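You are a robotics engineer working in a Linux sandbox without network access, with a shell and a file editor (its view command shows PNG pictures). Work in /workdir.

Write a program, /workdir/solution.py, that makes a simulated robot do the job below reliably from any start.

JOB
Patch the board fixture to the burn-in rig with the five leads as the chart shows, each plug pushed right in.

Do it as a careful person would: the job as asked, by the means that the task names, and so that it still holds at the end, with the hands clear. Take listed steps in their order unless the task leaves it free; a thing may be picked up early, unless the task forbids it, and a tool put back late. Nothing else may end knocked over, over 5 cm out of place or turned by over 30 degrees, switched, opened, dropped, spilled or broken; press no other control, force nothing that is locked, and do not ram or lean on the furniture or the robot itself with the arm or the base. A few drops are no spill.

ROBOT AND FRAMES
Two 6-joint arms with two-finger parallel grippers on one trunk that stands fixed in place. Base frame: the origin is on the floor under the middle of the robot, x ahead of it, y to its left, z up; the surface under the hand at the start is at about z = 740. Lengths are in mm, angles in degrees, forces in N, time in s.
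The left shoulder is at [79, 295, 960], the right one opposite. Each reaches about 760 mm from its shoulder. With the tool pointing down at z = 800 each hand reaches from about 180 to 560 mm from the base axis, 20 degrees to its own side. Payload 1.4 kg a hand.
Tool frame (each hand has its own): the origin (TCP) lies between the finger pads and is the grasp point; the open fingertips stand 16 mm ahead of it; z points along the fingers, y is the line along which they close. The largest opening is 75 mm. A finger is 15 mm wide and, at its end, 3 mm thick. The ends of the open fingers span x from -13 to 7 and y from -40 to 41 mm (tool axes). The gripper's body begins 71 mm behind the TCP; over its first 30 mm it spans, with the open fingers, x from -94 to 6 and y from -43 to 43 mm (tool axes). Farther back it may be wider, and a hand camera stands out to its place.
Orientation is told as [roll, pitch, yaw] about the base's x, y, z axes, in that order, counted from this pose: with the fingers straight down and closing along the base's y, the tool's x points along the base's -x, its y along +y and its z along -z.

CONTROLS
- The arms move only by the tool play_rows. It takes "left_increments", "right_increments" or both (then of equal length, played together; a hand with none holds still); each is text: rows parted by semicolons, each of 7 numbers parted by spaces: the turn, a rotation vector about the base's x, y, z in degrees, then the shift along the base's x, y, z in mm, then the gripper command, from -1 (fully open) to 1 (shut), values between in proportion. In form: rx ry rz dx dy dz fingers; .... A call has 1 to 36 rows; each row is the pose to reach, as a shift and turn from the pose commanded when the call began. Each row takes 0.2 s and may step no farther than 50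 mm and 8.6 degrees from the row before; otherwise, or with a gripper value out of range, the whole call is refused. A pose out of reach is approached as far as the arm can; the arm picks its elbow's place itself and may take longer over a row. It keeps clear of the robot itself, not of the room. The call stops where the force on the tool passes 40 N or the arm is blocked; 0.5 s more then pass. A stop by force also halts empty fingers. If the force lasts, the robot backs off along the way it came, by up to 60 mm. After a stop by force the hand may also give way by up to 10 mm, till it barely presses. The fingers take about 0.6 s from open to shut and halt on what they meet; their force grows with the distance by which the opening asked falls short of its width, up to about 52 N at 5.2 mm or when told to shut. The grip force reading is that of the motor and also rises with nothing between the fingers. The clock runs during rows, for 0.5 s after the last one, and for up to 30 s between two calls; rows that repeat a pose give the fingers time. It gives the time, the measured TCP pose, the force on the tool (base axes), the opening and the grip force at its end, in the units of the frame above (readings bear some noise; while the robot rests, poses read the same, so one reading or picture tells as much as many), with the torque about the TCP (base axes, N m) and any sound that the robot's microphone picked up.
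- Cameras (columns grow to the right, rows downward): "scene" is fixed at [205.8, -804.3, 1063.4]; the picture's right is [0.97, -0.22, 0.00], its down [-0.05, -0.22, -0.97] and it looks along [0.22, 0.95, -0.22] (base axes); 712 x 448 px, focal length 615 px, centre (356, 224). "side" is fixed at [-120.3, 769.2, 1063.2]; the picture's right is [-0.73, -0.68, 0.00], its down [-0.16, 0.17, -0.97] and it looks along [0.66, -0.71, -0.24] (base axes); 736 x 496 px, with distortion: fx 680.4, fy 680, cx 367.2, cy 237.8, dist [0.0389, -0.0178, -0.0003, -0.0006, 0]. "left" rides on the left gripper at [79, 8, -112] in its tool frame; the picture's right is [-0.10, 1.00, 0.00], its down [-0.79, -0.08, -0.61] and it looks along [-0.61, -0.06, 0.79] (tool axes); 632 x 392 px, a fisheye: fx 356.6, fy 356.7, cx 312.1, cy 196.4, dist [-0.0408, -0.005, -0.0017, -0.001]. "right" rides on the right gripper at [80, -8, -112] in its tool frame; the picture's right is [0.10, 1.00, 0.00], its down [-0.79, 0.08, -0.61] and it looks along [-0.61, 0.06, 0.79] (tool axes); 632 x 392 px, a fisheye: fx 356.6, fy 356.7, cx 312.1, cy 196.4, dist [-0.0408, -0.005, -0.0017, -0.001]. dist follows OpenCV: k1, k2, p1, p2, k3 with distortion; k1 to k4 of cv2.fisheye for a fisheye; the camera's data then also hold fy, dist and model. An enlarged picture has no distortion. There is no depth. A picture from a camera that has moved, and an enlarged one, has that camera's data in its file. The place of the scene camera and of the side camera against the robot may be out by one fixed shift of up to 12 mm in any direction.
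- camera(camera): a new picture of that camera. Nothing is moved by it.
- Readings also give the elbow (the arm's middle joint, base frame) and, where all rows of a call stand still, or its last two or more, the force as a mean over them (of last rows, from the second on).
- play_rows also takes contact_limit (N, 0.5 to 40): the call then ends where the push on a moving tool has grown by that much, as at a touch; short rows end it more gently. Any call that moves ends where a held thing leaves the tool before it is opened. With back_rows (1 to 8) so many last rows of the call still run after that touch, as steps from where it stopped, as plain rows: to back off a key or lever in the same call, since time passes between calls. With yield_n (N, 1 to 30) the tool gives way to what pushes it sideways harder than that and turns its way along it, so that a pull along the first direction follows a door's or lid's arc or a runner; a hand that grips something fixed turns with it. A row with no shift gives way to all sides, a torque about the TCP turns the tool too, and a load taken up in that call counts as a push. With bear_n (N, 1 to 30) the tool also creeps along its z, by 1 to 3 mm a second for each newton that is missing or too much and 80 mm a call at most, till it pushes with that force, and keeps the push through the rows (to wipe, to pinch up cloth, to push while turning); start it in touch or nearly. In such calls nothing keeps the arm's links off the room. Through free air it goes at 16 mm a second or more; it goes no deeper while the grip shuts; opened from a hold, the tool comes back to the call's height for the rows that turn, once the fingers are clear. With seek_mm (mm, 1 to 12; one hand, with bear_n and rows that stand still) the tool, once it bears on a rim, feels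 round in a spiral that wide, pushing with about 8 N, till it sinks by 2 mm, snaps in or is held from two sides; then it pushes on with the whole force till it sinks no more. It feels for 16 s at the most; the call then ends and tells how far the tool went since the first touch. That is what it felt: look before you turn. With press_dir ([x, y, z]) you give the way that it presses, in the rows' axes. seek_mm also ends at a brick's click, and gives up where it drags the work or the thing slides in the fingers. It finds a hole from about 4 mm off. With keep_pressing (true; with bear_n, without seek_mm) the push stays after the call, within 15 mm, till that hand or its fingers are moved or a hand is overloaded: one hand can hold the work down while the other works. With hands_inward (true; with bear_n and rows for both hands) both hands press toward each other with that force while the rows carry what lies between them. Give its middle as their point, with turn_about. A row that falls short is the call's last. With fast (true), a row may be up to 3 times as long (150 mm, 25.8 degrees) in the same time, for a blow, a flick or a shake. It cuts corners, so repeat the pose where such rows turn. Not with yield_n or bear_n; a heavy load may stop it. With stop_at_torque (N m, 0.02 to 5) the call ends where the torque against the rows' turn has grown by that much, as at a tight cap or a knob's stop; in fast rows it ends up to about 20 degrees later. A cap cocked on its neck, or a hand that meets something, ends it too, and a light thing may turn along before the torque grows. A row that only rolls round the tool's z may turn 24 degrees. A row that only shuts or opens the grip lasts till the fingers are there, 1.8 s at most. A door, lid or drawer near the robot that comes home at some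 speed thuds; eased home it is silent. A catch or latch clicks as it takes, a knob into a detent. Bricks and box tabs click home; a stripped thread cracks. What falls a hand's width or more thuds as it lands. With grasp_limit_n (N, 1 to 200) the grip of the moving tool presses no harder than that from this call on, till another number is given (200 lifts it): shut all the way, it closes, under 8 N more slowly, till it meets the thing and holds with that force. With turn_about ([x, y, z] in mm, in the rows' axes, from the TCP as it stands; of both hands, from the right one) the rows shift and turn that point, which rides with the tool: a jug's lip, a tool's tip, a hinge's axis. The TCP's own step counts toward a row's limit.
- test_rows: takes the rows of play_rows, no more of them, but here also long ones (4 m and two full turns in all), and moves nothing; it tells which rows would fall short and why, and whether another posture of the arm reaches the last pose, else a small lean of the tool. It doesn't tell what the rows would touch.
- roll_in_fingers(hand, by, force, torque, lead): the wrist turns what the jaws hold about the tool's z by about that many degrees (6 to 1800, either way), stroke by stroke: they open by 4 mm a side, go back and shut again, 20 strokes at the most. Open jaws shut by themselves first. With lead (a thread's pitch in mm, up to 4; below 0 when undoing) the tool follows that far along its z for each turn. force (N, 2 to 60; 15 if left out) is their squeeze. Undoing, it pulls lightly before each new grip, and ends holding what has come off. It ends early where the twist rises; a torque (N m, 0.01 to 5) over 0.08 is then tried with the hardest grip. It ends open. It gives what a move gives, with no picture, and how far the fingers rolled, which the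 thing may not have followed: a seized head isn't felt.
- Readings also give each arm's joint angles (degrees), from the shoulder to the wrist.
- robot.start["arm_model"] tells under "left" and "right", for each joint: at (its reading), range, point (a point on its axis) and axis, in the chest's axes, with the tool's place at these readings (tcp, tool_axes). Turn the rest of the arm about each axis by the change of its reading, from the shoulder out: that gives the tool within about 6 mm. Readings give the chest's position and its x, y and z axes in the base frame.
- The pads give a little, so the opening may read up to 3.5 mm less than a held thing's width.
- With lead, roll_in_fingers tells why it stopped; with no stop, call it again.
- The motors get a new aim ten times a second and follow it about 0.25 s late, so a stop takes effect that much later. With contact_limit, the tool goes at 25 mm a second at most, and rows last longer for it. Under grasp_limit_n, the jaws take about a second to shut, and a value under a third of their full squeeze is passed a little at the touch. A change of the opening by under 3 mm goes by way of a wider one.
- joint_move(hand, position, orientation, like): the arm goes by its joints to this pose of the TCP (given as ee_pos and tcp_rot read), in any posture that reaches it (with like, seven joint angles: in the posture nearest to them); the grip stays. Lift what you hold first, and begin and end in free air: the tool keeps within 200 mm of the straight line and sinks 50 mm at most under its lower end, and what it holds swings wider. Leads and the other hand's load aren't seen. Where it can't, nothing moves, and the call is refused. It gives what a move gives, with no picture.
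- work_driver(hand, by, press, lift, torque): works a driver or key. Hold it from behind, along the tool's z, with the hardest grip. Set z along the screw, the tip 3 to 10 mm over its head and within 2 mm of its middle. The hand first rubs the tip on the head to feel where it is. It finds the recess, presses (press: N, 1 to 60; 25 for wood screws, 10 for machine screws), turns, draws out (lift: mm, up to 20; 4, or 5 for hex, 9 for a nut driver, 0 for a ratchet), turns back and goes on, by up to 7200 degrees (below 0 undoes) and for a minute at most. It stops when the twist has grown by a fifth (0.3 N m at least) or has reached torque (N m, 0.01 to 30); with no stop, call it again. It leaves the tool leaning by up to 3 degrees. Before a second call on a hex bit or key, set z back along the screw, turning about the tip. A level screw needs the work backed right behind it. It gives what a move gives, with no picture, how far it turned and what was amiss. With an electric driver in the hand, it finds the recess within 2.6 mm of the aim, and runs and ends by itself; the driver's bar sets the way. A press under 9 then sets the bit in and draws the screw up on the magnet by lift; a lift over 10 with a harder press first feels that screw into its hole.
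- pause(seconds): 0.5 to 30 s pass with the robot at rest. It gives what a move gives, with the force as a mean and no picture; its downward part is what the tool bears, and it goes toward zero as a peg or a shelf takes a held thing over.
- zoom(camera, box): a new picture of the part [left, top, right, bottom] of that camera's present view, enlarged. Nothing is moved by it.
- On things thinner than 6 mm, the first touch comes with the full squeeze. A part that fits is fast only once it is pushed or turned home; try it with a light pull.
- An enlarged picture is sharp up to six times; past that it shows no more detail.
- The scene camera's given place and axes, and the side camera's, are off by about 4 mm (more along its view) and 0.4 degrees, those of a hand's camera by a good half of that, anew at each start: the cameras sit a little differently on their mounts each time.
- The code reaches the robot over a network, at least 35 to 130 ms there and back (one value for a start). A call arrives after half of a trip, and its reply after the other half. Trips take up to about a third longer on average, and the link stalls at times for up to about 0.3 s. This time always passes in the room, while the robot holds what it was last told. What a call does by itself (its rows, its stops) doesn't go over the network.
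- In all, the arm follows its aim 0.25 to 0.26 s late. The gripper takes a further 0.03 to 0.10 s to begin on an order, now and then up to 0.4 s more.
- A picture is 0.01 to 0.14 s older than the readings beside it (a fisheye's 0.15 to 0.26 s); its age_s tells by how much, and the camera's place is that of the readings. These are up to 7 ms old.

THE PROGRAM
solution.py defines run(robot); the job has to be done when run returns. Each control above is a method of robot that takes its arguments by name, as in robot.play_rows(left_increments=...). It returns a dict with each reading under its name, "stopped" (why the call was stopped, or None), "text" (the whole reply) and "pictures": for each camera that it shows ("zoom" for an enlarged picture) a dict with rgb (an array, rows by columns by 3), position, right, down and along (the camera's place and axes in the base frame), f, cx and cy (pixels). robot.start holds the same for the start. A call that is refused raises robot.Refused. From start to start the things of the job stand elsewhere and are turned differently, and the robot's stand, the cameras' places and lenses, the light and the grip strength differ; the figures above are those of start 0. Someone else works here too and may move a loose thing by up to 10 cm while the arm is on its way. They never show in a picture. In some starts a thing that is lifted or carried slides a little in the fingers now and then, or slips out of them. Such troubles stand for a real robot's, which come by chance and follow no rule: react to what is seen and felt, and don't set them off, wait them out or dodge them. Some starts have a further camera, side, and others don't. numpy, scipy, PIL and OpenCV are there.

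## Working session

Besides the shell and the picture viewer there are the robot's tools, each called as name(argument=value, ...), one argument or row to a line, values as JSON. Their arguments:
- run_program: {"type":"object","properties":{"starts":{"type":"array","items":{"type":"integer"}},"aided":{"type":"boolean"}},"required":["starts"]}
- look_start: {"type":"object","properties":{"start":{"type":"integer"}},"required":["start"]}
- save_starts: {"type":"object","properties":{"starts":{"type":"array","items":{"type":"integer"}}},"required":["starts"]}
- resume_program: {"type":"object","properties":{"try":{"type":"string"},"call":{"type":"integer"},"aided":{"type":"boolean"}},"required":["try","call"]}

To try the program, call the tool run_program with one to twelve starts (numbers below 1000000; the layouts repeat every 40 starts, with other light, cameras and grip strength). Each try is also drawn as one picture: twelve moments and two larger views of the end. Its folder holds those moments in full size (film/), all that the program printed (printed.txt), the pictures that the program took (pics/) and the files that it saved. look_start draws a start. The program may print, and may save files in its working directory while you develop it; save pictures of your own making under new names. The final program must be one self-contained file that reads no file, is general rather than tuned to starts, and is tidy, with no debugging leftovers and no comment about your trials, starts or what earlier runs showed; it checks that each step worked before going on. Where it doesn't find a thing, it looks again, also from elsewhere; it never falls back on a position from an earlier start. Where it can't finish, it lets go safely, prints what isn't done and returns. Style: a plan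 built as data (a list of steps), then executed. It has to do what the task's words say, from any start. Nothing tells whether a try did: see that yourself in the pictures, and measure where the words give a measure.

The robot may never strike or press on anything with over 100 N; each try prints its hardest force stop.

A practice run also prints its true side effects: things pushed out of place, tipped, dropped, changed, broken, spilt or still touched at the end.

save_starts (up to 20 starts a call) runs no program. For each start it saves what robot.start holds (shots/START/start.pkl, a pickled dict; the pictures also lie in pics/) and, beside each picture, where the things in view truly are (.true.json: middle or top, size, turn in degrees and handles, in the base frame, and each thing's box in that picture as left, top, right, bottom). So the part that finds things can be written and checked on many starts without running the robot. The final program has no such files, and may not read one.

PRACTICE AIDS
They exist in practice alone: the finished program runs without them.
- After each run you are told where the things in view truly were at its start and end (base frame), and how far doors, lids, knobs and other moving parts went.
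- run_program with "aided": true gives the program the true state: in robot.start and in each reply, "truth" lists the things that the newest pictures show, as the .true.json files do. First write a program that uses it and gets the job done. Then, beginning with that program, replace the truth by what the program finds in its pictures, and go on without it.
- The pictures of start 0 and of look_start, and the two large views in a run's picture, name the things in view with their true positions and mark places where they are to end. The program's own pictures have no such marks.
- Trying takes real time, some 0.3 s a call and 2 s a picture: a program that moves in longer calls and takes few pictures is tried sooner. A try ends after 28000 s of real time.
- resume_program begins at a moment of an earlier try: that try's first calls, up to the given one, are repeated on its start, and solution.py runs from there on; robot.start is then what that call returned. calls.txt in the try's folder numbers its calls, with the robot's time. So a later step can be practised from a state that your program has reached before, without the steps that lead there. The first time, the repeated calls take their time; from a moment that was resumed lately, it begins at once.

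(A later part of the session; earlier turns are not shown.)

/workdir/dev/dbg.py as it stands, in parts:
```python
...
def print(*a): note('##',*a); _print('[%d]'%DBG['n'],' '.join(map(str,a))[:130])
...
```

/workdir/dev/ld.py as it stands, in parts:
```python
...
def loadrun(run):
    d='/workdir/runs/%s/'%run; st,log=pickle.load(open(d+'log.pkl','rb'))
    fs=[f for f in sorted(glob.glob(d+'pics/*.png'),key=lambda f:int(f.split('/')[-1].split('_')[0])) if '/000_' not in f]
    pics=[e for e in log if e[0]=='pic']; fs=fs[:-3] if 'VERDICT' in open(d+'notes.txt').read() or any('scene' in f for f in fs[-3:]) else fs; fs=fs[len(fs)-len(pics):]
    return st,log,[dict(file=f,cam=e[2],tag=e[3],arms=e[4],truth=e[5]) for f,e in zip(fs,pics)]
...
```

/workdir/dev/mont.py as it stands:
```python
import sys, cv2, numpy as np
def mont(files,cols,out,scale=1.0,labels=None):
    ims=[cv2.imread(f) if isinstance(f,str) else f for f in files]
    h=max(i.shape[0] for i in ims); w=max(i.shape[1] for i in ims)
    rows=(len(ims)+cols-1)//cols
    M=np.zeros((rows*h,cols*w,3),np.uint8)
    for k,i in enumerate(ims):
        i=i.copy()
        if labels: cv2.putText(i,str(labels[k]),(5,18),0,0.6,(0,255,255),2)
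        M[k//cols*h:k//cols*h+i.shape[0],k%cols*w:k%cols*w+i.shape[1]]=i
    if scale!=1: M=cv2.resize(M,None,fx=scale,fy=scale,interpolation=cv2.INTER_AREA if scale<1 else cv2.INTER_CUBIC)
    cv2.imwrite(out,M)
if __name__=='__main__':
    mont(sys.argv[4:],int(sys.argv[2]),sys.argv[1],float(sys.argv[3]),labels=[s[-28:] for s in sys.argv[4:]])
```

run_program(
  starts=[83,46,63,90,57,45],
  aided=true,
)

```text
start 83: the program ran to its end; ended at 1475 s after 550 calls; force stops 0; side effects: none; picture: runs/052_start83/film.png
truly, at the start (base frame, mm): red lead middle [370.0, -271.0, 743.0]; red plug middle [424.0, -182.0, 746.0], turned -58.0 degrees; red plug middle [382.0, -168.0, 746.0], turned -51.0 degrees; black lead middle [664.0, 386.0, 743.0]; black plug middle [715.0, 296.0, 746.0], turned -76.0 degrees; black plug middle [673.0, 282.0, 746.0], turned -67.0 degrees; yellow lead middle [429.0, 406.0, 745.0]; yellow plug middle [408.0, 304.0, 746.0], turned -115.0 degrees; yellow plug middle [368.0, 323.0, 746.0], turned -115.0 degrees; blue lead middle [432.0, 387.0, 744.0]; blue plug middle [498.0, 308.0, 746.0], turned -175.0 degrees; blue plug middle [459.0, 288.0, 746.0], turned 165.0 degrees; white lead middle [585.0, -255.0, 743.0]; white plug middle [556.0, -155.0, 746.0], turned -30.0 degrees; white plug middle [517.0, -176.0, 746.0], turned -26.0 degrees
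truly, at the end (base frame, mm): red lead middle [525.0, 111.0, 846.0]; red plug middle [555.0, 178.0, 808.0], turned -45.0 degrees; red plug middle [453.0, 150.0, 784.0], turned 23.0 degrees; black lead middle [534.0, 40.0, 848.0]; black plug middle [453.0, 70.0, 784.0], turned -158.0 degrees; black plug middle [555.0, 106.0, 808.0], turned 135.0 degrees; yellow lead middle [500.0, 21.0, 837.0]; yellow plug middle [453.0, 110.0, 784.0], turned -161.0 degrees; yellow plug middle [555.0, 34.0, 808.0], turned 134.0 degrees; blue lead middle [525.0, -13.0, 851.0]; blue plug middle [453.0, -10.0, 784.0], turned -159.0 degrees; blue plug middle [555.0, 70.0, 808.0], turned -46.0 degrees; white lead middle [503.0, -52.0, 820.0]; white plug middle [555.0, -38.0, 808.0], turned -46.0 degrees; white plug middle [453.0, 30.0, 784.0], turned 20.0 degrees
[547] All leads are patched as the chart shows.
[547] VERDICT 10 seen; OK

start 46: the program ran to its end; ended at 3012 s after 1062 calls; force stops 0; side effects: none; picture: runs/052_start46/film.png
truly, at the start (base frame, mm): red lead middle [397.0, -377.0, 743.0]; red plug middle [419.0, -275.0, 746.0], turned -39.0 degrees; red plug middle [375.0, -275.0, 746.0], turned -32.0 degrees; black lead middle [515.0, 218.0, 743.0]; black plug middle [590.0, 146.0, 746.0], turned -53.0 degrees; black plug middle [553.0, 121.0, 746.0], turned -58.0 degrees; yellow lead middle [384.0, 330.0, 744.0]; yellow plug middle [361.0, 221.0, 746.0], turned 5.0 degrees; yellow plug middle [321.0, 258.0, 746.0], turned -28.0 degrees; blue lead middle [416.0, 329.0, 744.0]; blue plug middle [462.0, 238.0, 746.0], turned -151.0 degrees; blue plug middle [424.0, 226.0, 746.0], turned -78.0 degrees; white lead middle [507.0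, -332.0, 743.0]; white plug middle [534.0, -231.0, 746.0], turned -62.0 degrees; white plug middle [490.0, -229.0, 746.0], turned -58.0 degrees
truly, at the end (base frame, mm): red lead middle [435.0, 111.0, 841.0]; red plug middle [403.0, 50.0, 784.0], turned -21.0 degrees; red plug middle [505.0, 78.0, 808.0], turned 53.0 degrees; black lead middle [465.0, -50.0, 820.0]; black plug middle [403.0, -30.0, 784.0], turned 159.0 degrees; black plug middle [505.0, 6.0, 808.0], turned -130.0 degrees; yellow lead middle [500.0, -22.0, 828.0]; yellow plug middle [403.0, 10.0, 784.0], turned 158.0 degrees; yellow plug middle [506.0, -66.0, 810.0], turned 134.0 degrees; blue lead middle [478.0, -102.0, 824.0]; blue plug middle [403.0, -110.0, 784.0], turned 158.0 degrees; blue plug middle [505.0, -30.0, 808.0], turned -86.0 degrees; white lead middle [460.0, -79.0, 883.0]; white plug middle [505.0, -138.0, 808.0], turned 45.0 degrees; white plug middle [403.0, -70.0, 784.0], turned -22.0 degrees
[251] Pick up the blue lead: the fingers missed the plug
[273] Pick up the blue lead: the fingers missed the plug
[296] Pick up the blue lead: the fingers missed the plug
[503] Plug the yellow lead into the rig: the plug did not go in
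[580] Plug the yellow lead into the rig: the plug did not go in
[664] Plug the yellow lead into the rig: the plug did not go in
[751] Plug the yellow lead into the rig: the plug did not go in
[789] Pick up the yellow lead: the fingers missed the plug
[1059] All leads are patched as the chart shows.
[1059] VERDICT 10 seen; ['yel r2 [506. -66. 810.] t2']

start 63: the program ran to its end; ended at 1221 s after 480 calls; force stops 0; side effects: none; picture: runs/052_start63/film.png
truly, at the start (base frame, mm): red lead middle [436.0, -412.0, 743.0]; red plug middle [426.0, -309.0, 746.0], turned -21.0 degrees; red plug middle [384.0, -322.0, 746.0], turned -14.0 degrees; black lead middle [552.0, 268.0, 743.0]; black plug middle [603.0, 178.0, 746.0], turned -77.0 degrees; black plug middle [561.0, 165.0, 746.0], turned -67.0 degrees; yellow lead middle [352.0, 188.0, 743.0]; yellow plug middle [407.0, 100.0, 746.0], turned -45.0 degrees; yellow plug middle [366.0, 85.0, 746.0], turned -74.0 degrees; blue lead middle [486.0, 252.0, 743.0]; blue plug middle [503.0, 150.0, 746.0], turned -86.0 degrees; blue plug middle [459.0, 151.0, 746.0], turned -119.0 degrees; white lead middle [535.0, -402.0, 743.0]; white plug middle [528.0, -299.0, 746.0], turned -43.0 degrees; white plug middle [486.0, -311.0, 746.0], turned -39.0 degrees
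truly, at the end (base frame, mm): red lead middle [517.0, 66.0, 825.0]; red plug middle [453.0, 0.0, 784.0], turned -21.0 degrees; red plug middle [555.0, 28.0, 808.0], turned 46.0 degrees; black lead middle [504.0, -8.0, 842.0]; black plug middle [555.0, -44.0, 808.0], turned -134.0 degrees; black plug middle [453.0, -80.0, 784.0], turned 159.0 degrees; yellow lead middle [535.0, -35.0, 856.0]; yellow plug middle [555.0, -116.0, 808.0], turned -135.0 degrees; yellow plug middle [453.0, -40.0, 784.0], turned 159.0 degrees; blue lead middle [493.0, -72.0, 839.0]; blue plug middle [555.0, -80.0, 808.0], turned -134.0 degrees; blue plug middle [453.0, -160.0, 784.0], turned 159.0 degrees; white lead middle [537.0, -111.0, 854.0]; white plug middle [453.0, -120.0, 784.0], turned -21.0 degrees; white plug middle [555.0, -188.0, 808.0], turned 43.0 degrees
[477] All leads are patched as the chart shows.
[477] VERDICT 10 seen; OK

start 90: the program ran to its end; ended at 1244 s after 479 calls; force stops 0; side effects: none; picture: runs/052_start90/film.png
truly, at the start (base frame, mm): red lead middle [353.0, -245.0, 743.0]; red plug middle [426.0, -171.0, 746.0], turned -72.0 degrees; red plug middle [389.0, -148.0, 746.0], turned -64.0 degrees; black lead middle [559.0, 353.0, 743.0]; black plug middle [560.0, 249.0, 746.0], turned -105.0 degrees; black plug middle [517.0, 258.0, 746.0], turned -96.0 degrees; yellow lead middle [373.0, 353.0, 744.0]; yellow plug middle [327.0, 259.0, 746.0], turned -43.0 degrees; yellow plug middle [293.0, 290.0, 746.0], turned -82.0 degrees; blue lead middle [406.0, 376.0, 743.0]; blue plug middle [473.0, 297.0, 746.0], turned -18.0 degrees; blue plug middle [434.0, 276.0, 746.0], turned -61.0 degrees; white lead middle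 [526.0, -325.0, 743.0]; white plug middle [527.0, -221.0, 746.0], turned -47.0 degrees; white plug middle [484.0, -230.0, 746.0], turned -43.0 degrees
truly, at the end (base frame, mm): red lead middle [476.0, 62.0, 844.0]; red plug middle [505.0, 128.0, 808.0], turned -46.0 degrees; red plug middle [403.0, 100.0, 784.0], turned 21.0 degrees; black lead middle [483.0, -10.0, 848.0]; black plug middle [403.0, 20.0, 784.0], turned -159.0 degrees; black plug middle [505.0, 56.0, 808.0], turned 135.0 degrees; yellow lead middle [455.0, -24.0, 820.0]; yellow plug middle [403.0, 60.0, 784.0], turned -159.0 degrees; yellow plug middle [505.0, -16.0, 808.0], turned 133.0 degrees; blue lead middle [464.0, -50.0, 827.0]; blue plug middle [505.0, 20.0, 808.0], turned 134.0 degrees; blue plug middle [403.0, -60.0, 784.0], turned -159.0 degrees; white lead middle [452.0, -102.0, 819.0]; white plug middle [505.0, -88.0, 808.0], turned -46.0 degrees; white plug middle [403.0, -20.0, 784.0], turned 21.0 degrees
[476] All leads are patched as the chart shows.
[476] VERDICT 10 seen; OK

start 57: the program ran to its end; ended at 1167 s after 458 calls; force stops 0; side effects: none; picture: runs/052_start57/film.png
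truly, at the start (base frame, mm): red lead middle [424.0, -322.0, 743.0]; red plug middle [469.0, -229.0, 746.0], turned -53.0 degrees; red plug middle [427.0, -219.0, 746.0], turned -46.0 degrees; black lead middle [602.0, 342.0, 743.0]; black plug middle [586.0, 239.0, 746.0], turned -115.0 degrees; black plug middle [545.0, 255.0, 746.0], turned -105.0 degrees; yellow lead middle [354.0, 342.0, 743.0]; yellow plug middle [344.0, 239.0, 746.0], turned -83.0 degrees; yellow plug middle [302.0, 253.0, 746.0], turned -111.0 degrees; blue lead middle [449.0, 341.0, 743.0]; blue plug middle [487.0, 244.0, 746.0], turned -74.0 degrees; blue plug middle [444.0, 237.0, 746.0], turned -108.0 degrees; white lead middle [534.0, -320.0, 743.0]; white plug middle [581.0, -228.0, 746.0], turned -74.0 degrees; white plug middle [539.0, -217.0, 746.0], turned -70.0 degrees
truly, at the end (base frame, mm): red lead middle [525.0, 62.0, 847.0]; red plug middle [555.0, 128.0, 808.0], turned -45.0 degrees; red plug middle [453.0, 100.0, 784.0], turned 21.0 degrees; black lead middle [525.0, -3.0, 872.0]; black plug middle [453.0, 20.0, 784.0], turned -159.0 degrees; black plug middle [555.0, 56.0, 808.0], turned 135.0 degrees; yellow lead middle [500.0, -27.0, 840.0]; yellow plug middle [453.0, 60.0, 784.0], turned -159.0 degrees; yellow plug middle [555.0, -16.0, 808.0], turned 134.0 degrees; blue lead middle [516.0, -46.0, 880.0]; blue plug middle [555.0, 20.0, 808.0], turned 134.0 degrees; blue plug middle [453.0, -60.0, 784.0], turned -159.0 degrees; white lead middle [501.0, -105.0, 823.0]; white plug middle [555.0, -88.0, 808.0], turned -46.0 degrees; white plug middle [453.0, -20.0, 784.0], turned 21.0 degrees
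[455] All leads are patched as the chart shows.
[455] VERDICT 10 seen; OK

start 45: the program ran to its end; ended at 1174 s after 455 calls; force stops 0; side effects: none; picture: runs/052_start45/film.png
truly, at the start (base frame, mm): red lead middle [380.0, -289.0, 743.0]; red plug middle [349.0, -190.0, 746.0], turned -9.0 degrees; red plug middle [311.0, -212.0, 746.0], turned -2.0 degrees; black lead middle [557.0, 362.0, 743.0]; black plug middle [542.0, 259.0, 746.0], turned -114.0 degrees; black plug middle [501.0, 275.0, 746.0], turned -105.0 degrees; yellow lead middle [308.0, 313.0, 743.0]; yellow plug middle [340.0, 214.0, 746.0], turned -59.0 degrees; yellow plug middle [296.0, 210.0, 746.0], turned -88.0 degrees; blue lead middle [393.0, 326.0, 743.0]; blue plug middle [447.0, 238.0, 746.0], turned -64.0 degrees; blue plug middle [405.0, 224.0, 746.0], turned -98.0 degrees; white lead middle [513.0, -277.0, 743.0]; white plug middle [529.0, -175.0, 746.0], turned -56.0 degrees; white plug middle [485.0, -177.0, 746.0], turned -52.0 degrees; patch chart middle [704.0, 59.0, 873.0], turned -94.0 degrees
truly, at the end (base frame, mm): red lead middle [473.0, 63.0, 854.0]; red plug middle [505.0, 128.0, 808.0], turned -47.0 degrees; red plug middle [403.0, 100.0, 784.0], turned 21.0 degrees; black lead middle [452.0, 9.0, 880.0]; black plug middle [505.0, 56.0, 808.0], turned 137.0 degrees; black plug middle [403.0, 20.0, 784.0], turned -160.0 degrees; yellow lead middle [444.0, -10.0, 872.0]; yellow plug middle [505.0, -16.0, 808.0], turned 135.0 degrees; yellow plug middle [403.0, 60.0, 784.0], turned -123.0 degrees; blue lead middle [457.0, -39.0, 885.0]; blue plug middle [505.0, 20.0, 808.0], turned 136.0 degrees; blue plug middle [403.0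, -60.0, 784.0], turned -138.0 degrees; white lead middle [449.0, -105.0, 825.0]; white plug middle [505.0, -88.0, 808.0], turned -45.0 degrees; white plug middle [403.0, -20.0, 784.0], turned 21.0 degrees
[452] All leads are patched as the chart shows.
[452] VERDICT 10 seen; OK
```

```bash
cd /workdir/dev; timeout 400 python t_arch.py 052 2>&1 | cut -c1-150; grep -v "standing\|   tip\|STOP\|side " ../runs/052_start46/notes.txt | cut -c1-150 | sed -n 1,150p
```

```text
l black  carry  -46  65 | rig  -51  46 | over  -56  46 | done  -55  52 | end  -55  52 052_start83 top=rig
l black  carry  -43  67 | rig  -41  72 | over  -47  70 | done  -47  72 | end  -55  52 052_start90 top=rig
l black  carry  -45  69 | rig  -42  71 | over  -41  82 | done  -46  76 | end  -46  76 052_start57 top=rig
l black  carry   -2  88 | rig  -13  83 | over  -27  86 | done  -25  85 | end  -27  84 052_start45 top=rig
l blue   carry  -42  46 | rig  -44  38 | over  -48  50 | done  -47  55 | end  -47  55 052_start83 top=rig
l blue   carry   14  83 | rig  -13  83 | over  -21  88 | done  -19  88 | end  -30  31 052_start90 top=rig
l blue   carry   -1  86 | rig   -9  84 | over  -18  90 | done  -17  89 | end  -17  89 052_start45 top=rig
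l blue   carry   21  78 | rig  -11  84 | over  -17  90 | done  -14  90 | end  -28  84 052_start57 top=rig
l red    carry  -44  67 | rig  -52  53 | over  -56  46 | done  -57  50 | end  -57  50 052_start83 top=fix
l red    carry  -44  68 | rig  -48  58 | over  -56  50 | done  -56  48 | end  -56  48 052_start90 top=fix
l red    carry  -44  68 | rig  -49  58 | over  -55  52 | done  -56  51 | end  -56  51 052_start57 top=fix
l red    carry  -43  69 | rig  -47  61 | over  -54  56 | done  -54  58 | end  -54  58 052_start45 top=fix
l white  carry  -43  68 | rig  -50  54 | over  -46  32 | done  -45  29 | end  -45  29 052_start45 top=fix
l white  carry  -45  66 | rig  -52  52 | over  -45  31 | done  -44  28 | end  -44  27 052_start57 top=fix
l white  carry  -43  68 | rig  -48  58 | over  -44  35 | done  -43  31 | end  -41  23 052_start90 top=fix
l white  carry  -41  65 | rig  -49  54 | over  -40  30 | done  -42  29 | end  -40  24 052_start83 top=fix
l yellow carry  -51  50 | rig  -49  38 | over  -39  34 | done  -43  42 | end  -43  41 052_start83 top=rig
l yellow carry  -45  68 | rig  -51  46 | over  -41  36 | done  -42  44 | end  -42  44 052_start57 top=rig
l yellow carry  -46  62 | rig  -51  42 | over  -39  34 | done  -41  41 | end  -36  24 052_start90 top=rig
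l yellow carry   -5  87 | rig  -15  82 | over  -18  83 | done  -27  80 | end  -32  76 052_start45 top=rig
r black  carry   38  30 | rig  -33  24 | over  -34  20 | done  -38  26 | end  -39  24 052_start46 top=fix
r black  carry  -47  64 | rig   50  55 | over   50  40 | done   51  48 | end   51  46 052_start63 top=fix
r blue   carry   15  84 | rig   -1  86 | over  -31  66 | done  -32  68 | end  -40  28 052_start46 top=fix
r blue   carry  -44  68 | rig   49  56 | over   45  38 | done   46  47 | end   45  43 052_start63 top=fix
r red    carry  -47  66 | rig   51  48 | over   46  35 | done   47  31 | end   50  45 052_start46 top=rig
r red    carry  -45  68 | rig   51  50 | over   48  38 | done   47  33 | end   47  29 052_start63 top=rig
r white  carry    9  86 | rig   13  84 | over   26  88 | done   24  87 | end   24  87 052_start46 top=rig
r white  carry  -46  66 | rig   51  50 | over   55  52 | done   54  58 | end   54  58 052_start63 top=rig
r yellow carry  -34   8 | rig   22  22 | over   31  23 | done   32  31 | end   32  31 052_start46 top=rig
r yellow carry  -44  68 | rig   48  58 | over   54  58 | done   52  61 | end   53  60 052_start63 top=fix
   0 SURVEY
  35 fix [396.3 -34.6 771.4] -0.2 [6, 8]
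  38 chart [('red', 6, 4), ('black', 4, 2), ('blue', 3, 0), ('yellow', 2, 3), ('white', 0, 1)] [ 598.5 -138.1  740.4] -3
  38 FETCH red
  47  lying 14 [ 364.9 -286.   741.3] 90 dip-0 q1.60 sh0.87 sc0.73 T:red [10.1 11.   4.7] t90
  47  grasp right [ 364.9 -286.   741.3] (55.0, 0)
  50  lying 14 [ 358.4 -285.1  736.8] 90 dip-0 q1.52 sh0.82 sc0.70 T:red [16.6 10.1  9.2] t90
  51  lying 14 [ 402.6 -284.3  734.3] 91 dip0 q1.48 sh0.71 sc0.77 T:red [16.4  9.3 11.7] t90
  51  grasp right [ 358.4 -285.1  736.8] (55.0, 0)
  54  lying 22 [ 358.5 -282.2  735.3] 90 dip-0 q1.58 sh0.81 sc0.77 T:red [16.5  7.2 10.7] t90
  56  lying 7 [ 359.6 -282.7  739. ] 90 dip-0 q1.63 sh0.78 sc0.85 T:red [15.4  7.7  7. ] t90
  59  held right 10.9 [ 0.3  0.8 17.3] a56 s2 r-1 from [-1.  -0.4 15.6] a55 s-0 r0 sh0.75 sc0.76
  61 SHARE red
  61 HANG
  70  take yaw -55 tilt 3 az -67
  78  held left 10.9 [ 0.9  0.2 15.9] a55 s-0 r-0 from [ 1.  -0.3 15.6] a55 s0 r0 sh0.85 sc0.75
  78 SHAPE red
  78 CONNECT_RIG red
 101 CONNECT_FIXTURE red
 119 FETCH black
 122  lying 14 [586.3 142.6 731.1] -57 dip0 q1.51 sh0.76 sc0.75 T:bla [ 3.7  3.4 14.9] t90
 123  lying 14 None None sh0.29 sc0.52 T:red [ 94.7 -31.7  37.8] t1
 124  lying 14 None None sh0.22 sc0.52 T:red [ 32.8 -33.8  38.2] t1
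 125  lying 14 None None sh0.27 sc0.54 T:red [-51.   11.3  38.9] t1
 126  lying 14 [548.7 120.  727.6] 131 dip16 q0.90 sh0.41 sc0.60 T:bla [ 4.3  1.  18.4] t90
 126  grasp left [586.3 142.6 731.1] (-70, 0)
 129  lying 14 [584.4 139.9 741.3] -56 dip0 q1.38 sh0.76 sc0.62 T:bla [5.6 6.1 4.7] t90
 130  lying 14 None None sh0.33 sc0.58 T:bla [11.9 -5.3  2.3] t90
 131  lying 14 [584.6 139.5 740.5] -56 dip0 q1.36 sh0.72 sc0.63 T:bla [5.4 6.5 5.5] t90
 131  grasp left [584.4 139.9 741.3] (-70, 0)
 134  lying 22 [583.2 141.1 742.3] -56 dip0 q1.29 sh0.70 sc0.60 T:bla [6.8 4.9 3.7] t90
 136  lying 7 [581.8 141.9 743.2] -56 dip-0 q1.15 sh0.61 sc0.53 T:bla [8.2 4.1 2.8] t90
 139  held left 10.9 [ 3.6 -0.  15.6] a-69 s0 r-1 from [ 3.6 -1.2 15.6] a-69 s0 r-1 sh0.18 sc0.41
 140  tow [581.8 141.9 743.2] -56 -> [340.  150.  743.2] -105
 149  lying 14 [508.2 160.3 732.3] -50 dip0 q1.57 sh0.81 sc0.76 T:bla [ 5.8  1.7 13.7] t90
 150  lying 14 None None sh0.28 sc0.51 T:bla [65.2 81.2 -1.6] t88
 151  lying 14 None None sh0.24 sc0.52 T:red [ 33.  -30.4  37.9] t1
 152  lying 14 [349.4 159.9 739.7] -118 dip0 q1.39 sh0.67 sc0.72 T:bla [9.6 1.1 6.3] t88
 152  grasp left [349.4 159.9 739.7] (55.0, 0)
 155  lying 14 [502.2 159.1 735.5] -49 dip-0 q1.37 sh0.73 sc0.64 T:bla [11.8  2.9 10.5] t90
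 156  lying 14 [344.2 160.2 739.3] -118 dip0 q1.55 sh0.78 sc0.77 T:bla [14.8  0.8  6.7] t88
 156  grasp left [344.2 160.2 739.3] (55.0, 0)
 159  lying 22 [342.9 158.2 740.8] -118 dip0 q1.61 sh0.85 sc0.76 T:bla [16.1  2.8  5.2] t88
 161  lying 7 [343.3 158.4 740.8] -118 dip-0 q1.44 sh0.66 sc0.78 T:bla [15.7  2.6  5.2] t88
 164  held left 10.9 [ 0.3  0.  21. ] a56 s-0 r-0 from [-2.   5.6 20.5] a55 s-0 r-1 sh0.65 sc0.74
 166 SHARE black
 166 HANG
 175  take yaw 55 tilt 3 az 47
 183  held right 10.9 [-5.   0.2 15.4] a54 s-0 r-0 from [-5.1 -0.7 15.5] a55 s0 r0 sh0.89 sc0.80
 183 SHAPE black
 187 CONNECT_RIG black
 208 CONNECT_FIXTURE black
 226 FETCH blue
 239  lying 14 [420.9 232.2 728.6] -76 dip-0 q1.39 sh0.73 sc0.65 T:blu [ 1.1 -7.2 17.4] t90
 239  grasp left [420.9 232.2 728.6] (55.0, 0)
 243  lying 14 [420.4 226.  734.4] -86 dip0 q1.44 sh0.72 sc0.72 T:blu [ 1.6 -1.  11.6] t90
 243  grasp left [420.4 226.  734.4] (55.0, 0)
 246  lying 22 [406.1 221.4 739.7] -76 dip0 q1.55 sh0.78 sc0.77 T:blu [15.9  3.6  6.3] t90
 248  lying 7 [407.3 221.4 740.9] -76 dip-0 q1.53 sh0.72 sc0.80 T:blu [14.7  3.6  5.1] t90
 251 ## Pick up the blue lead: the fingers missed the plug
 251 RECOVER
 258 FETCH blue
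 261  lying 14 [447.4 225.9 738.3] -80 dip-0 q1.54 sh0.82 sc0.72 T:blu [7.6 1.1 7.7] t90
 261  grasp left [447.4 225.9 738.3] (55.0, 0)
 264  lying 14 [423.4 225.3 737.7] -69 dip-0 q1.71 sh0.91 sc0.80 T:blu [14.6  2.7  8.3] t90
 265  lying 14 [441.2 224.4 737.6] -80 dip0 q1.58 sh0.82 sc0.76 T:blu [-3.2  3.6  8.4] t90
 265  grasp left [423.4 225.3 737.7] (55.0, 0)
 268  lying 22 [423.  223.9 738.6] -69 dip-0 q1.53 sh0.75 sc0.78 T:blu [15.   4.1  7.4] t90
 270  lying 7 [423.4 224.9 740.6] -68 dip-0 q1.64 sh0.84 sc0.80 T:blu [14.6  3.1  5.4] t90
 273 ## Pick up the blue lead: the fingers missed the plug
 273 RECOVER
 280 FETCH blue
 283  lying 14 [466.7 231.9 731.2] -73 dip-0 q1.48 sh0.78 sc0.69 T:blu [ 6.3  0.1 14.8] t90
 284  lying 14 [448.9 236.2 730.8] -61 dip-0 q1.52 sh0.78 sc0.73 T:blu [ 6.1 -0.2 15.2] t90
 284  grasp left [448.9 236.2 730.8] (55.0, 0)
 287  lying 14 [441.3 234.4 738.6] -59 dip-0 q1.56 sh0.84 sc0.72 T:blu [13.7  1.6  7.4] t90
 288  lying 14 [441.5 234.2 737.7] -60 dip-0 q1.54 sh0.77 sc0.77 T:blu [13.5  1.8  8.3] t90
 288  grasp left [441.5 234.2 737.7] (55.0, -16)
 291  lying 22 [439.1 231.2 737.7] -60 dip-0 q1.65 sh0.89 sc0.76 T:blu [15.9  4.8  8.3] t90
 293  lying 7 [439.8 230.6 739.9] -60 dip0 q1.59 sh0.81 sc0.78 T:blu [15.2  5.4  6.1] t90
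 296 ## Pick up the blue lead: the fingers missed the plug
 296 RECOVER
 303 FETCH blue
 306  lying 14 [475.9 240.9 730.8] -70 dip-0 q1.61 sh0.85 sc0.76 T:blu [ 5.1 -0.9 15.2] t90
 307  lying 14 [443.3 233.2 731.2] -66 dip-0 q1.54 sh0.80 sc0.74 T:blu [ 6.7 -0.2 14.8] t90
 307  grasp left [475.9 240.9 730.8] (55.0, 0)
 310  lying 14 [468.1 239.1 738. ] -69 dip-0 q1.69 sh0.90 sc0.79 T:blu [12.9  0.9  8. ] t90
 311  lying 14 [436.1 231.3 737.1] -66 dip-0 q1.69 sh0.90 sc0.79 T:blu [13.9  1.7  8.9] t90
 311  grasp left [468.1 239.1 738. ] (55.0, 0)
 314  lying 22 [467.4 236.4 738.4] -69 dip0 q1.67 sh0.89 sc0.78 T:blu [13.6  3.6  7.6] t90
 316  lying 7 [467.5 237.2 740.6] -69 dip-0 q1.72 sh0.89 sc0.83 T:blu [13.5  2.8  5.4] t90
 319  held left 11.2 [-1.6 -0.3 15.3] a55 s-1 r-1 from [-2.5  3.  15.1] a55 s-0 r-1 sh0.67 sc0.76
 321 SHARE blue
 321 HANG
 330  take yaw 55 tilt 3 az 72
 338  held right 15.6 [ 0.9  0.3 15.2] a55 s0 r-34 from [ 0.9  0.6 15.1] a55 s-0 r0 sh0.95 sc0.76
 338 SHAPE blue
 342 CONNECT_RIG blue
 363 CONNECT_FIXTURE blue
 381 FETCH yellow
 384  lying 14 [359.4 222.6 731.7] -163 dip-0 q1.31 sh0.66 sc0.66 T:yel [ 9.6 -0.6 14.3] t90
 385  lying 14 None None sh0.35 sc0.53 T:yel [-94.4  -3.    2.3] t87
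 386  lying 14 [356.9 247.4 732.8] 176 dip-0 q1.09 sh0.54 sc0.60 T:yel [ 9.1 -1.4 14.2] t87
 386  grasp left [356.9 247.4 732.8] (75, 0)
 389  lying 14 [357.7 223.1 741.8] -164 dip-0 q1.63 sh0.85 sc0.78 T:yel [11.3 -1.1  4.2] t90
 390  lying 14 [354.8 247.2 738.3] 174 dip0 q1.45 sh0.63 sc0.82 T:yel [11.2 -1.2  8.7] t87
 390  grasp left [354.8 247.2 738.3] (75, 0)
 393  lying 22 [353.7 244.4 745.7] 174 dip0 q1.57 sh0.76 sc0.81 T:yel [12.3  1.6  1.3] t87
 395  lying 7 [353.1 244.2 746.2] 174 dip0 q1.59 sh0.82 sc0.77 T:yel [12.9  1.8  0.8] t87
 398  held left 10.7 [-1.6  0.5 25.4] a76 s-1 r-0 from [ 0.3  0.5 21.3] a76 s0 r-0 sh0.56 sc0.63
 399  tow [353.1 244.2 746.2] 174 -> [260.  250.  746.2] 180
 408  lying 14 [331.6 197.2 736. ] -126 dip0 q1.54 sh0.78 sc0.76 T:yel [ 9.4  0.8 10. ] t90
 409  lying 14 [267.9 256.4 734.9] -160 dip0 q1.58 sh0.76 sc0.82 T:yel [10.1 -1.4 11.1] t90
 409  grasp left [267.9 256.4 734.9] (55.0, 0)
 412  lying 14 [326.3 196.4 738. ] -126 dip-0 q1.64 sh0.91 sc0.73 T:yel [14.7  1.6  8. ] t90
 413  lying 14 [263.4 255.2 739. ] -161 dip-0 q1.58 sh0.82 sc0.76 T:yel [14.6 -0.2  7. ] t90
 413  grasp left [263.4 255.2 739. ] (55.0, 0)
 416  lying 22 [263.2 253.6 741.4] -161 dip-0 q1.67 sh0.87 sc0.80 T:yel [14.8  1.4  4.6] t90
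 418  lying 7 None None sh0.25 sc0.48 T:yel [-2.2 -8.6  4.6] t90
 420  lying 22 [239.8 242.  726.3] -150 dip0 q1.03 sh0.30 sc0.65 T:yel [21.2  3.  19.7] t90
 422  lying 7 [245.1 243.1 743.7] -147 dip-0 q1.60 sh0.82 sc0.77 T:yel [15.9  1.9  2.3] t90
 425  held left 10.9 [ 0.7 -0.2 17.3] a55 s-1 r0 from [ 0.9  2.3 16.5] a55 s0 r-0 sh0.60 sc0.77
 427 SHARE yellow
 427 HANG
 436  take yaw 55 tilt 3 az 62
 444  held right 11.2 [ 0.6  0.3 14. ] a55 s0 r-1 from [-0.5  0.6 15.3] a55 s0 r-0 sh0.91 sc0.71
 444 SHAPE yellow
 448 CONNECT_RIG yellow
 467  RAKE -1
 484  RAKE 1
 503 ## Plug the yellow lead into the rig: the plug did not go in
 503 RECOVER
 505 FETCH yellow
 505 SHARE yellow
 505 SHAPE yellow
 505 CONNECT_RIG yellow
 532  RAKE -1
 549  RAKE 1
 580 ## Plug the yellow lead into the rig: the plug did not go in
 580 RECOVER
 582 FETCH yellow
 582 SHARE yellow
 582 HANG
 593  take yaw 55 tilt 20 az 75
 601  held right 11.2 [ 3.6  0.4 19.5] a56 s-0 r1 from [ 5.8 -0.5 16.6] a56 s0 r0 sh0.75 sc0.73
 601 SHAPE yellow
 605 CONNECT_RIG yellow
 624  RAKE -1
 641  RAKE 1
 664 ## Plug the yellow lead into the rig: the plug did not go in
```

View /workdir/runs/052_start46/film.png

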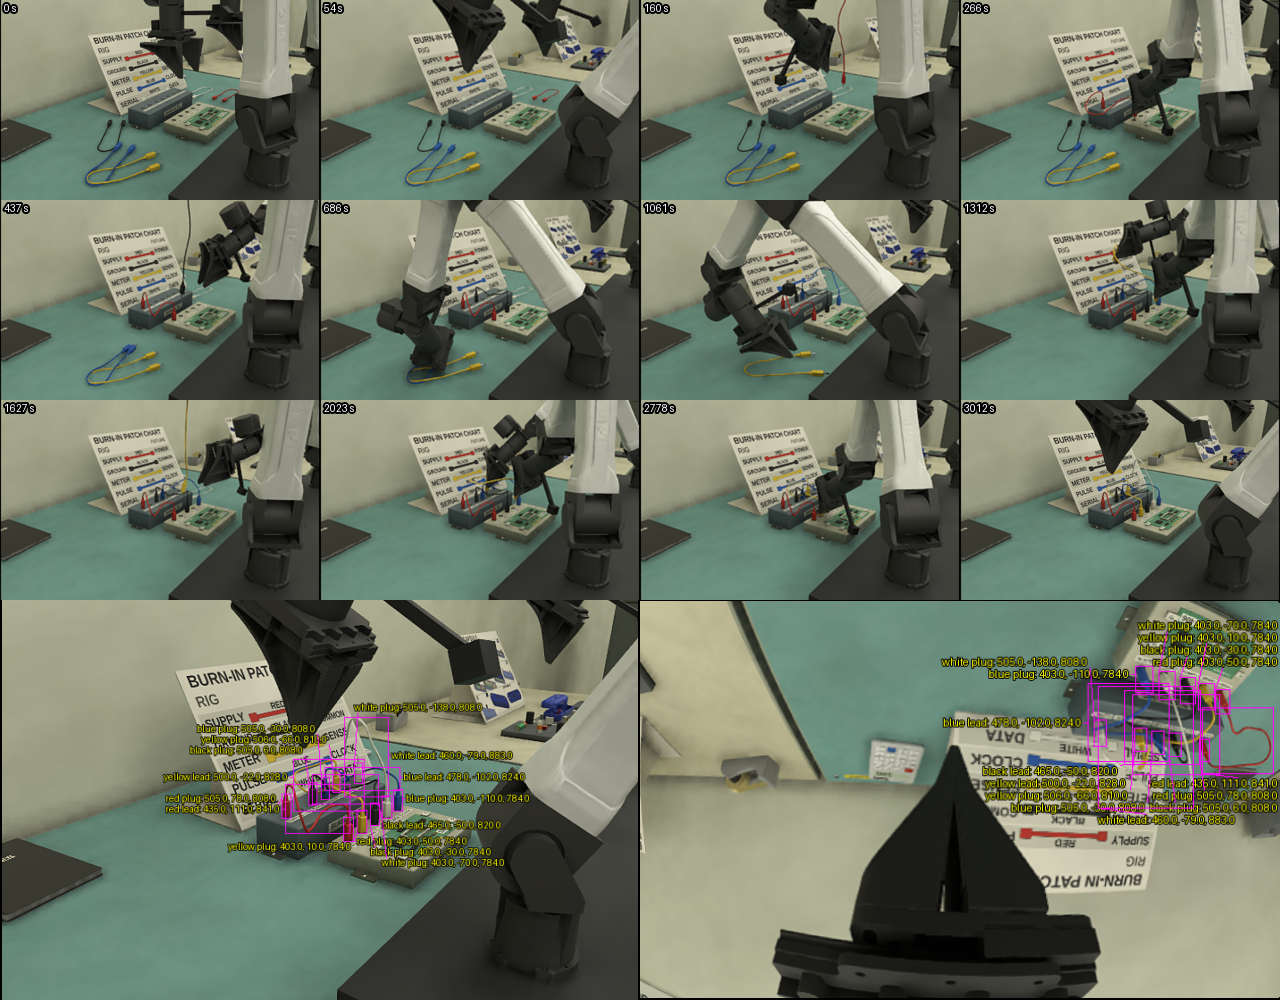

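```bash
cd /workdir/dev; cat v2.py | head -30; python v2.py 052_start46 243,246,248,261,268,270,291,293 4 380; grep -n "^ 24[6-9]\|^ 25[0-2]\|^ 27[0-3]" ../runs/052_start46/notes.txt | cut -c1-200; python - <<'E'
from ld import *
st,log,pics=loadrun('052_start46')
n=0
for e in log:
    n+=1
    if e[0]=='move' and (244<n<253 or 266<n<274 or 314<n<319 or 54<n<59):
        r=e[2]; h='right' if n<100 else 'left'; print(n,r[h+'_ee_pos'],r[h+'_ft_force'],r[h+'_width'],r[h+'_grasp_force'],r['stopped'])
E
```

```text
from ld import *
run=sys.argv[1]; ns=[int(x) for x in sys.argv[2].split(',')] if ',' in sys.argv[2] else range(*[int(x) for x in sys.argv[2].split(':')]); cols=int(sys.argv[3]) if len(sys.argv)>3 else 4; h=int(sys.argv[4]) if len(sys.argv)>4 else 300
st,log,pics=loadrun(run); N=[e[1] for e in log if e[0]=='pic']
S=[(n,p) for n,p in zip(N,pics) if n in ns]; ims=[cv2.imread(p['file']) for n,p in S]
ims=[cv2.resize(i,None,fx=h/i.shape[0],fy=h/i.shape[0],interpolation=cv2.INTER_AREA) for i in ims]
rows=[]; row=[]
for (n,p),i in zip(S,ims):
    cv2.putText(i,'%d %s'%(n,p['tag']),(4,15),0,.5,(0,255,255),2)
    if sum(j.shape[1] for j in row)+i.shape[1]>cols*h: rows.append(np.hstack(row)); row=[]
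    row.append(i)
rows.append(np.hstack(row)); w=max(r.shape[1] for r in rows)
cv2.imwrite('../pics/m.png',np.vstack([np.pad(r,((0,0),(0,w-r.shape[1]),(0,0))) for r in rows]))
102: 246  lying 22 [406.1 221.4 739.7] -76 dip0 q1.55 sh0.78 sc0.77 T:blu [15.9  3.6  6.3] t90
103: 248  lying 7 [407.3 221.4 740.9] -76 dip-0 q1.53 sh0.72 sc0.80 T:blu [14.7  3.6  5.1] t90
104: 251 ## Pick up the blue lead: the fingers missed the plug
105: 251 RECOVER
113: 270  lying 7 [423.4 224.9 740.6] -68 dip-0 q1.64 sh0.84 sc0.80 T:blu [14.6  3.1  5.4] t90
114: 273 ## Pick up the blue lead: the fingers missed the plug
115: 273 RECOVER
55 [373.9, -292.3, 768.6] [0.0, 0.2, 0.6] 29.9 0.1 None
57 [374.8, -292.1, 752.6] [-0.7, -0.9, 2.6] 29.9 0.0 None
58 [375.0, -292.2, 752.7] [-0.7, 0.5, 1.9] 10.9 57.9 None
245 [423.5, 275.2, 790.1] [0.1, -0.5, 0.9] 29.9 0.0 None
247 [409.9, 228.9, 767.7] [-0.2, 1.0, -0.8] 29.9 0.1 None
249 [420.0, 226.0, 765.0] [-2.3, 0.4, 4.1] 29.9 0.0 None
250 [421.5, 225.8, 765.5] [-0.4, -0.1, 2.8] 0.0 44.2 None
251 [420.7, 225.8, 765.1] [-1.6, -0.5, 3.6] 29.9 0.2 None
252 [420.7, 225.8, 765.0] [-1.5, 0.1, 4.8] 29.9 0.0 None
267 [414.5, 272.6, 795.8] [-1.7, -0.6, -0.1] 29.9 0.0 None
269 [429.5, 230.8, 773.4] [0.0, 0.1, 1.1] 29.9 0.0 None
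271 [434.8, 228.3, 765.8] [-1.0, 1.0, 4.7] 29.9 0.1 None
272 [436.6, 228.4, 766.3] [-1.7, 0.0, 4.4] 0.0 44.5 None
273 [435.1, 227.6, 766.0] [-1.5, -1.0, 4.3] 29.9 0.0 None
315 [473.3, 244.0, 773.1] [0.0, -0.2, 0.0] 29.9 0.1 None
317 [476.3, 244.0, 755.6] [-1.5, -0.5, 1.7] 29.9 0.0 None
318 [476.2, 244.0, 756.1] [-0.8, -0.6, 1.4] 11.2 58.0 None
```

View /workdir/pics/m.png

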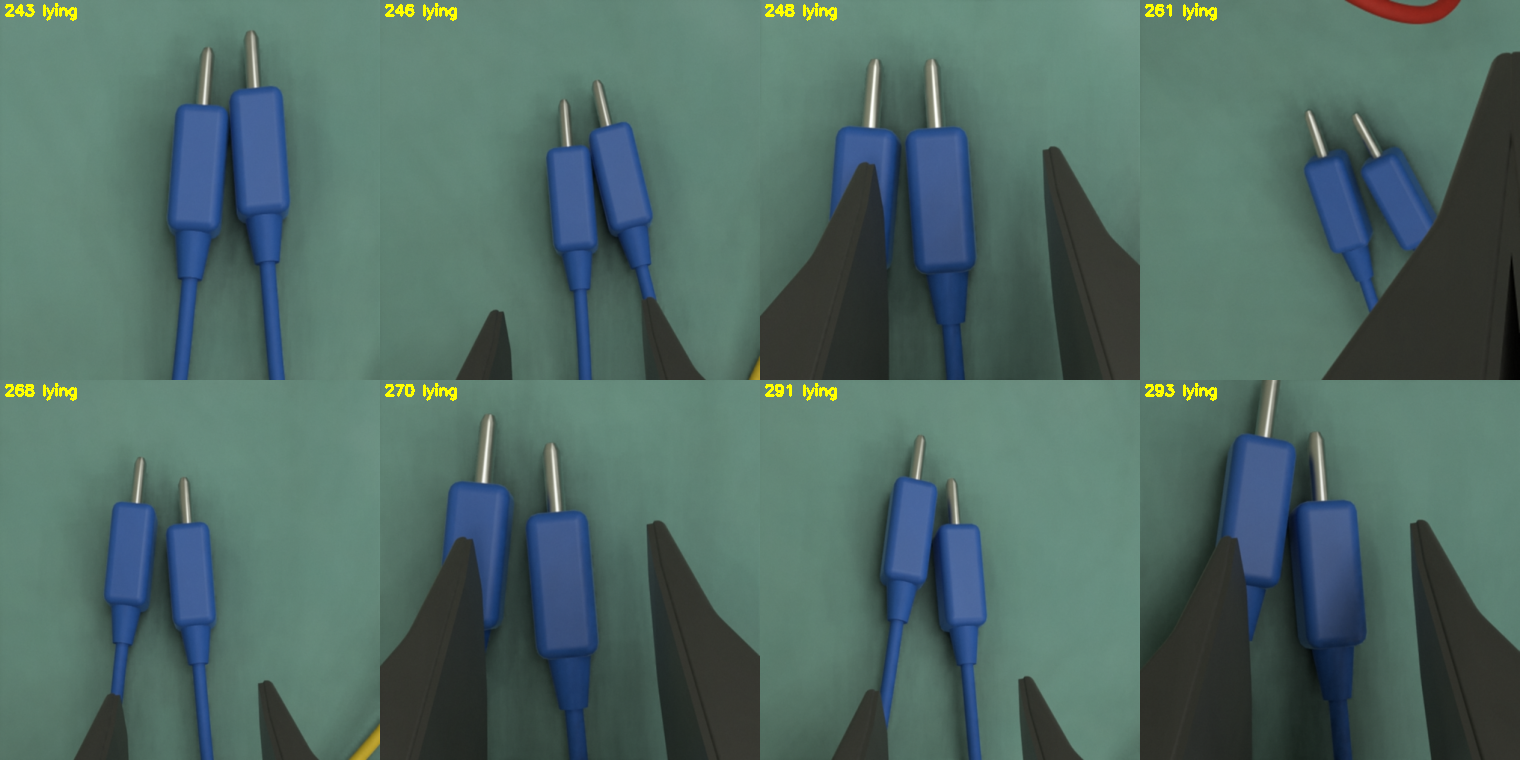

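```bash
cd /workdir; grep -c RAKE runs/044*/notes.txt runs/039*/notes.txt runs/052*/notes.txt; grep -n "def hanging_pose" -B3 -A75 runs/044_start40/solution.py | head -130; cd dev;  python v2.py 052_start46 454,456,458,460,462,466,469,473 4 380; sed -n '/ 448 CONNECT_RIG/,/ 484  RAKE/p' ../runs/052_start46/notes.txt | cut -c1-140
```

```text
runs/044_start15/notes.txt:0
runs/044_start40/notes.txt:0
runs/044_start43/notes.txt:0
runs/044_start47/notes.txt:0
runs/044_start49/notes.txt:2
runs/044_start8/notes.txt:2
runs/039_start15/notes.txt:0
runs/039_start40/notes.txt:0
runs/039_start50/notes.txt:0
runs/039_start54/notes.txt:0
runs/039_start66/notes.txt:0
runs/039_start8/notes.txt:0
runs/052_start45/notes.txt:0
runs/052_start46/notes.txt:10
runs/052_start57/notes.txt:0
runs/052_start63/notes.txt:0
runs/052_start83/notes.txt:0
runs/052_start90/notes.txt:0
1534-    # ---- getting both plugs into the hands
1535-
1536-    @staticmethod
1537:    def hanging_pose(arm):
1538-        """The tool's pose for letting the lead hang in front of the other hand."""
1539-        axes = slanted(-115 * arm.side, -20)
1540-        axes = rot(-65 * arm.side * axes @ held_pose(SLANT).R[:, 2]) @ axes
1541-        bow = axes @ (held_pose(SLANT).R[:, 2] - arm.plug.R[:, 2]) * 55
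1542-        return Pose([350 - bow[0] / 2, arm.side * 110, 1200 - bow[2] / 2], axes)
1543-
1544-    @staticmethod
1545-    def hanging_end(tool, plug):
1546-        """Where the free plug comes to hang."""
1547-        return (tool @ plug).out(-60 * UP) + [15, 0, -317]
1548-
1549-    def carrying(self, middle=0.0):
1550-        return {arm: upright(held_pose(SLANT), np.array([370, middle + arm.side * 85, 1000]), -30 * arm.side)
1551-                for arm in self.arms}
1552-
1553-    def share(self, lead):
1554-        """Take the plugs of the {} lead in both hands"""
1555-        for _ in range(4):
1556-            if lead.seated or all(map(holds_well, self.arms)):
1557-                return
1558-            top = max(self.holders(), key=holds_well)
1559-            self.hang(top)
1560-            self.take_hanging(top, holds_well(top) and self.twist(lead, top) > 40)
1561-        raise Trouble("the plugs could not be taken properly")
1562-
1563-    def twist(self, lead, top):
1564-        """The twist that the lead will have in its sockets if it is taken as it hangs from this hand."""
1565-        rig, fixture = (panel.socket(lead.sockets[end]) for end, panel in self.panels.items())
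1566-        return 90 - top.side * (2 * heading(rig - fixture) - sum(self.approach_yaw(lead, end) for end in self.panels))
1567-
1568-    @staticmethod
1569-    def facing(point, yaw):
1570-        """The tool's pose for a look at a hanging plug."""
1571-        return Pose(point - 125 * level(yaw) + 60 * UP, slanted(yaw, SLANT))
1572-
1573-    def stretching(self, top):
1574-        """Poses at which the other hand holds its plug in line with the cable, slack and taut, and near plumb."""
1575-        low, options = self.body.other(top), []
1576-        angle, root = held_angle(low), (self.hanging_pose(top) @ top.plug).out(-35 * UP)
1577-        for yaw, more in itertools.product(range(60, 111, 10), (5, 15, 25)):
1578-            across = level(yaw * top.side + 90)
1579-            axes = plug_axes(rot((max(abs(angle) - 60, 0) + more) * across) @ -UP, across)
1580-            poses = [grasp(Pose(root + length * axes[:, 2], axes), np.sign(angle) * across, angle)
1581-                     for length in (TAUT - 55, TAUT)]
1582-            options.append((min(20, *map(low.room, poses)) - more / 4 - yaw / 100, poses))
1583-        return max(options, key=lambda option: option[0])[1]
1584-
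1585-    def hang(self, top):
1586-        """Lets the lead hang from this hand alone. A bend stays in the cable, so it is drawn straight first."""
1587-        body, low, hang = self.body, self.body.other(top), self.hanging_pose(top)
1588-        ready = self.facing(self.hanging_end(hang, top.plug), 95 * top.side).moved([-30, -top.side * 70, 30])
1589-        if low.plug:
1590-            slack, taut = self.stretching(top)
1591-            body.together(self.carrying())
1592-            body.travel({top: hang, low: slack})
1593-            body.move(low, taut, step=8)
1594-            body.fingers(low, 50)
1595-            body.travel({low: taut.moved(-70 * taut.R[:, 2])}, {low: ready.moved([0, -top.side * 60, 40])})
1596-        else:
1597-            # The free plug trails along in front of the fixture and comes down from above the seated leads.
1598-            aside = np.clip(top.side * top.pose.p[1] - 60, 0, 150)
1599-            if top.pose.p[2] < 1030:
1600-                body.travel({top: Pose([310 + aside / 2, top.side * (110 + 1.3 * aside), 1030], slanted(0, 10))})
1601-            body.travel({top: hang.moved([aside / 5, top.side * max(aside, 100), 50]), low: ready})
1602-            body.move(top, hang, step=15)
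1603-
1604-    def take_hanging(self, top, untwist):
1605-        """Takes the free plug. The lead is turned first if the plug hangs aslant toward the hand,
1606-        or to untwist it by one flat of the plug: a twisted lead would curl down onto the free sockets."""
1607-        low, middle, plug = self.body.other(top), self.hanging_end(top.pose, top.plug), top.aimed @ top.plug
1608-        poses = {turn: swung(swung(top.aimed, np.r_[0, 0, 0, -0.3 * turn * top.side * plug.R[:, 2]], plug.p),
1609-                             np.r_[0, 0, 0, -0.7 * turn * top.side * UP], middle) for turn in range(0, 141, 20)}
1610-        turns = list(itertools.takewhile(lambda turn: turn == 0 or top.room(poses[turn]) > 6, poses))
1611-        turned, best = 0, turns[-1] if untwist else 0
1612-        for last in (False, False, True):
 448 CONNECT_RIG yellow
 450  standing 16 [ 370.2   73.2 1024. ] [ 1.6 -1.3  4.4] tilt [0.4 0.1] sh0.93 sc0.79 T:yel [ 3.8  4.8 -3. ] t1
 450  side left [ 0.7 -0.2 17.3] a55 s-1 r0 seen [54.7] sh0.93 sc0.79 pin [-0.4 -0.3] T:yel [5.4 3.5 1.5] t1
 451  standing 16 [ 375.  -101.7 1019.2] [ 5.4 -5.1 -4. ] tilt [-2.2  1.6] sh0.98 sc0.86 T:yel [-0.  12.7  2.8] t2
 451  side right [ 0.6  0.3 14. ] a55 s0 r-1 seen [55.4] sh0.98 sc0.86 pin [-0.8  0. ] T:yel [ 5.3  7.5 -1.2] t2
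 454   tip [ 0.6 -0.9 15.5] tr0.61 ps0.89 [ 0.8  0.3 13.8] a55 s0 r-1 F [-0.8  0.2 -1.2] T:yel [ 8.   5.  28.5] t1
 456   tip [-2.8  0.3 -0.8] tr0.39 ps0.62 [ 0.5  0.4 14.1] a55 s0 r-1 F [-0.4  0.3  1.9] T:yel [ 5.   3.  13.5] t1
 458   tip [ 1.9  1.7 -3. ] tr0.34 ps0.42 [-0.7  0.4 14.6] a55 s0 r-1 F [-2.1  0.3  2.1] T:yel [ 8.   5.  10.5] t2
 460   tip [ 1.3  0.1 -9.3] tr0.59 ps0.67 [-0.   0.4 14.6] a55 s0 r-1 F [-1.8  0.3  8.8] T:yel [7.  5.  4.5] t1
 462   tip [  0.9   0.3 -11.4] tr0.54 ps0.80 [ 0.6  0.5 13.9] a55 s1 r-1 F [-2.8  1.9 10.7] T:yel [7.  5.  2.5] t1
 464   tip [  0.8   0.3 -12. ] tr0.59 ps0.70 [ 0.9  0.5 13.6] a55 s1 r-1 F [-3.   1.5 14.1] T:yel [7.  5.  1.5] t1
 466   tip [  0.8   0.3 -12.1] tr0.57 ps0.73 [ 1.1  0.4 13.3] a55 s1 r-1 F [-2.2  1.2  5.8] T:yel [7.  5.  1.5] t1
 467  RAKE -1
 469   tip [ 14.5 -13.4  11.7] tr0.74 ps0.80 [ 0.6  0.4 13.9] a55 s0 r-1 F [ 0.1  0.6 -0.8] T:yel [27.   5.  25.5] t2
 473   tip [-1.5  1.  -0.5] tr0.39 ps0.76 [ 0.6  0.4 13.9] a55 s0 r-1 F [-0.   1.   1.7] T:yel [ 6.   4.  13.5] t2
 475   tip [ 1.4  2.  -3.5] tr0.39 ps0.69 [ 0.8  0.4 13.7] a55 s0 r-1 F [-1.   1.6  2.2] T:yel [ 8.   5.  10.5] t2
 477   tip [ 0.7 -0.1 -9. ] tr0.65 ps0.83 [ 0.8  0.3 13.7] a55 s0 r-1 F [-2.3  0.3  7.5] T:yel [7.  5.  4.5] t1
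 479   tip [  0.8   0.2 -11.8] tr0.62 ps0.70 [ 1.6  0.4 13.1] a55 s0 r-1 F [-2.   0.4 10.8] T:yel [8.  5.  2.5] t2
 481   tip [  0.3   0.1 -12.5] tr0.64 ps0.73 [ 1.7  0.3 12.7] a55 s0 r-1 F [-2.2  1.8 13.2] T:yel [7.  5.  1.5] t1
 483   tip [  0.6   0.2 -12.7] tr0.63 ps0.73 [ 2.   0.3 12.5] a55 s0 r-1 F [-2.4 -0.2  4.4] T:yel [7.  5.  1.5] t1
 484  RAKE 1
```

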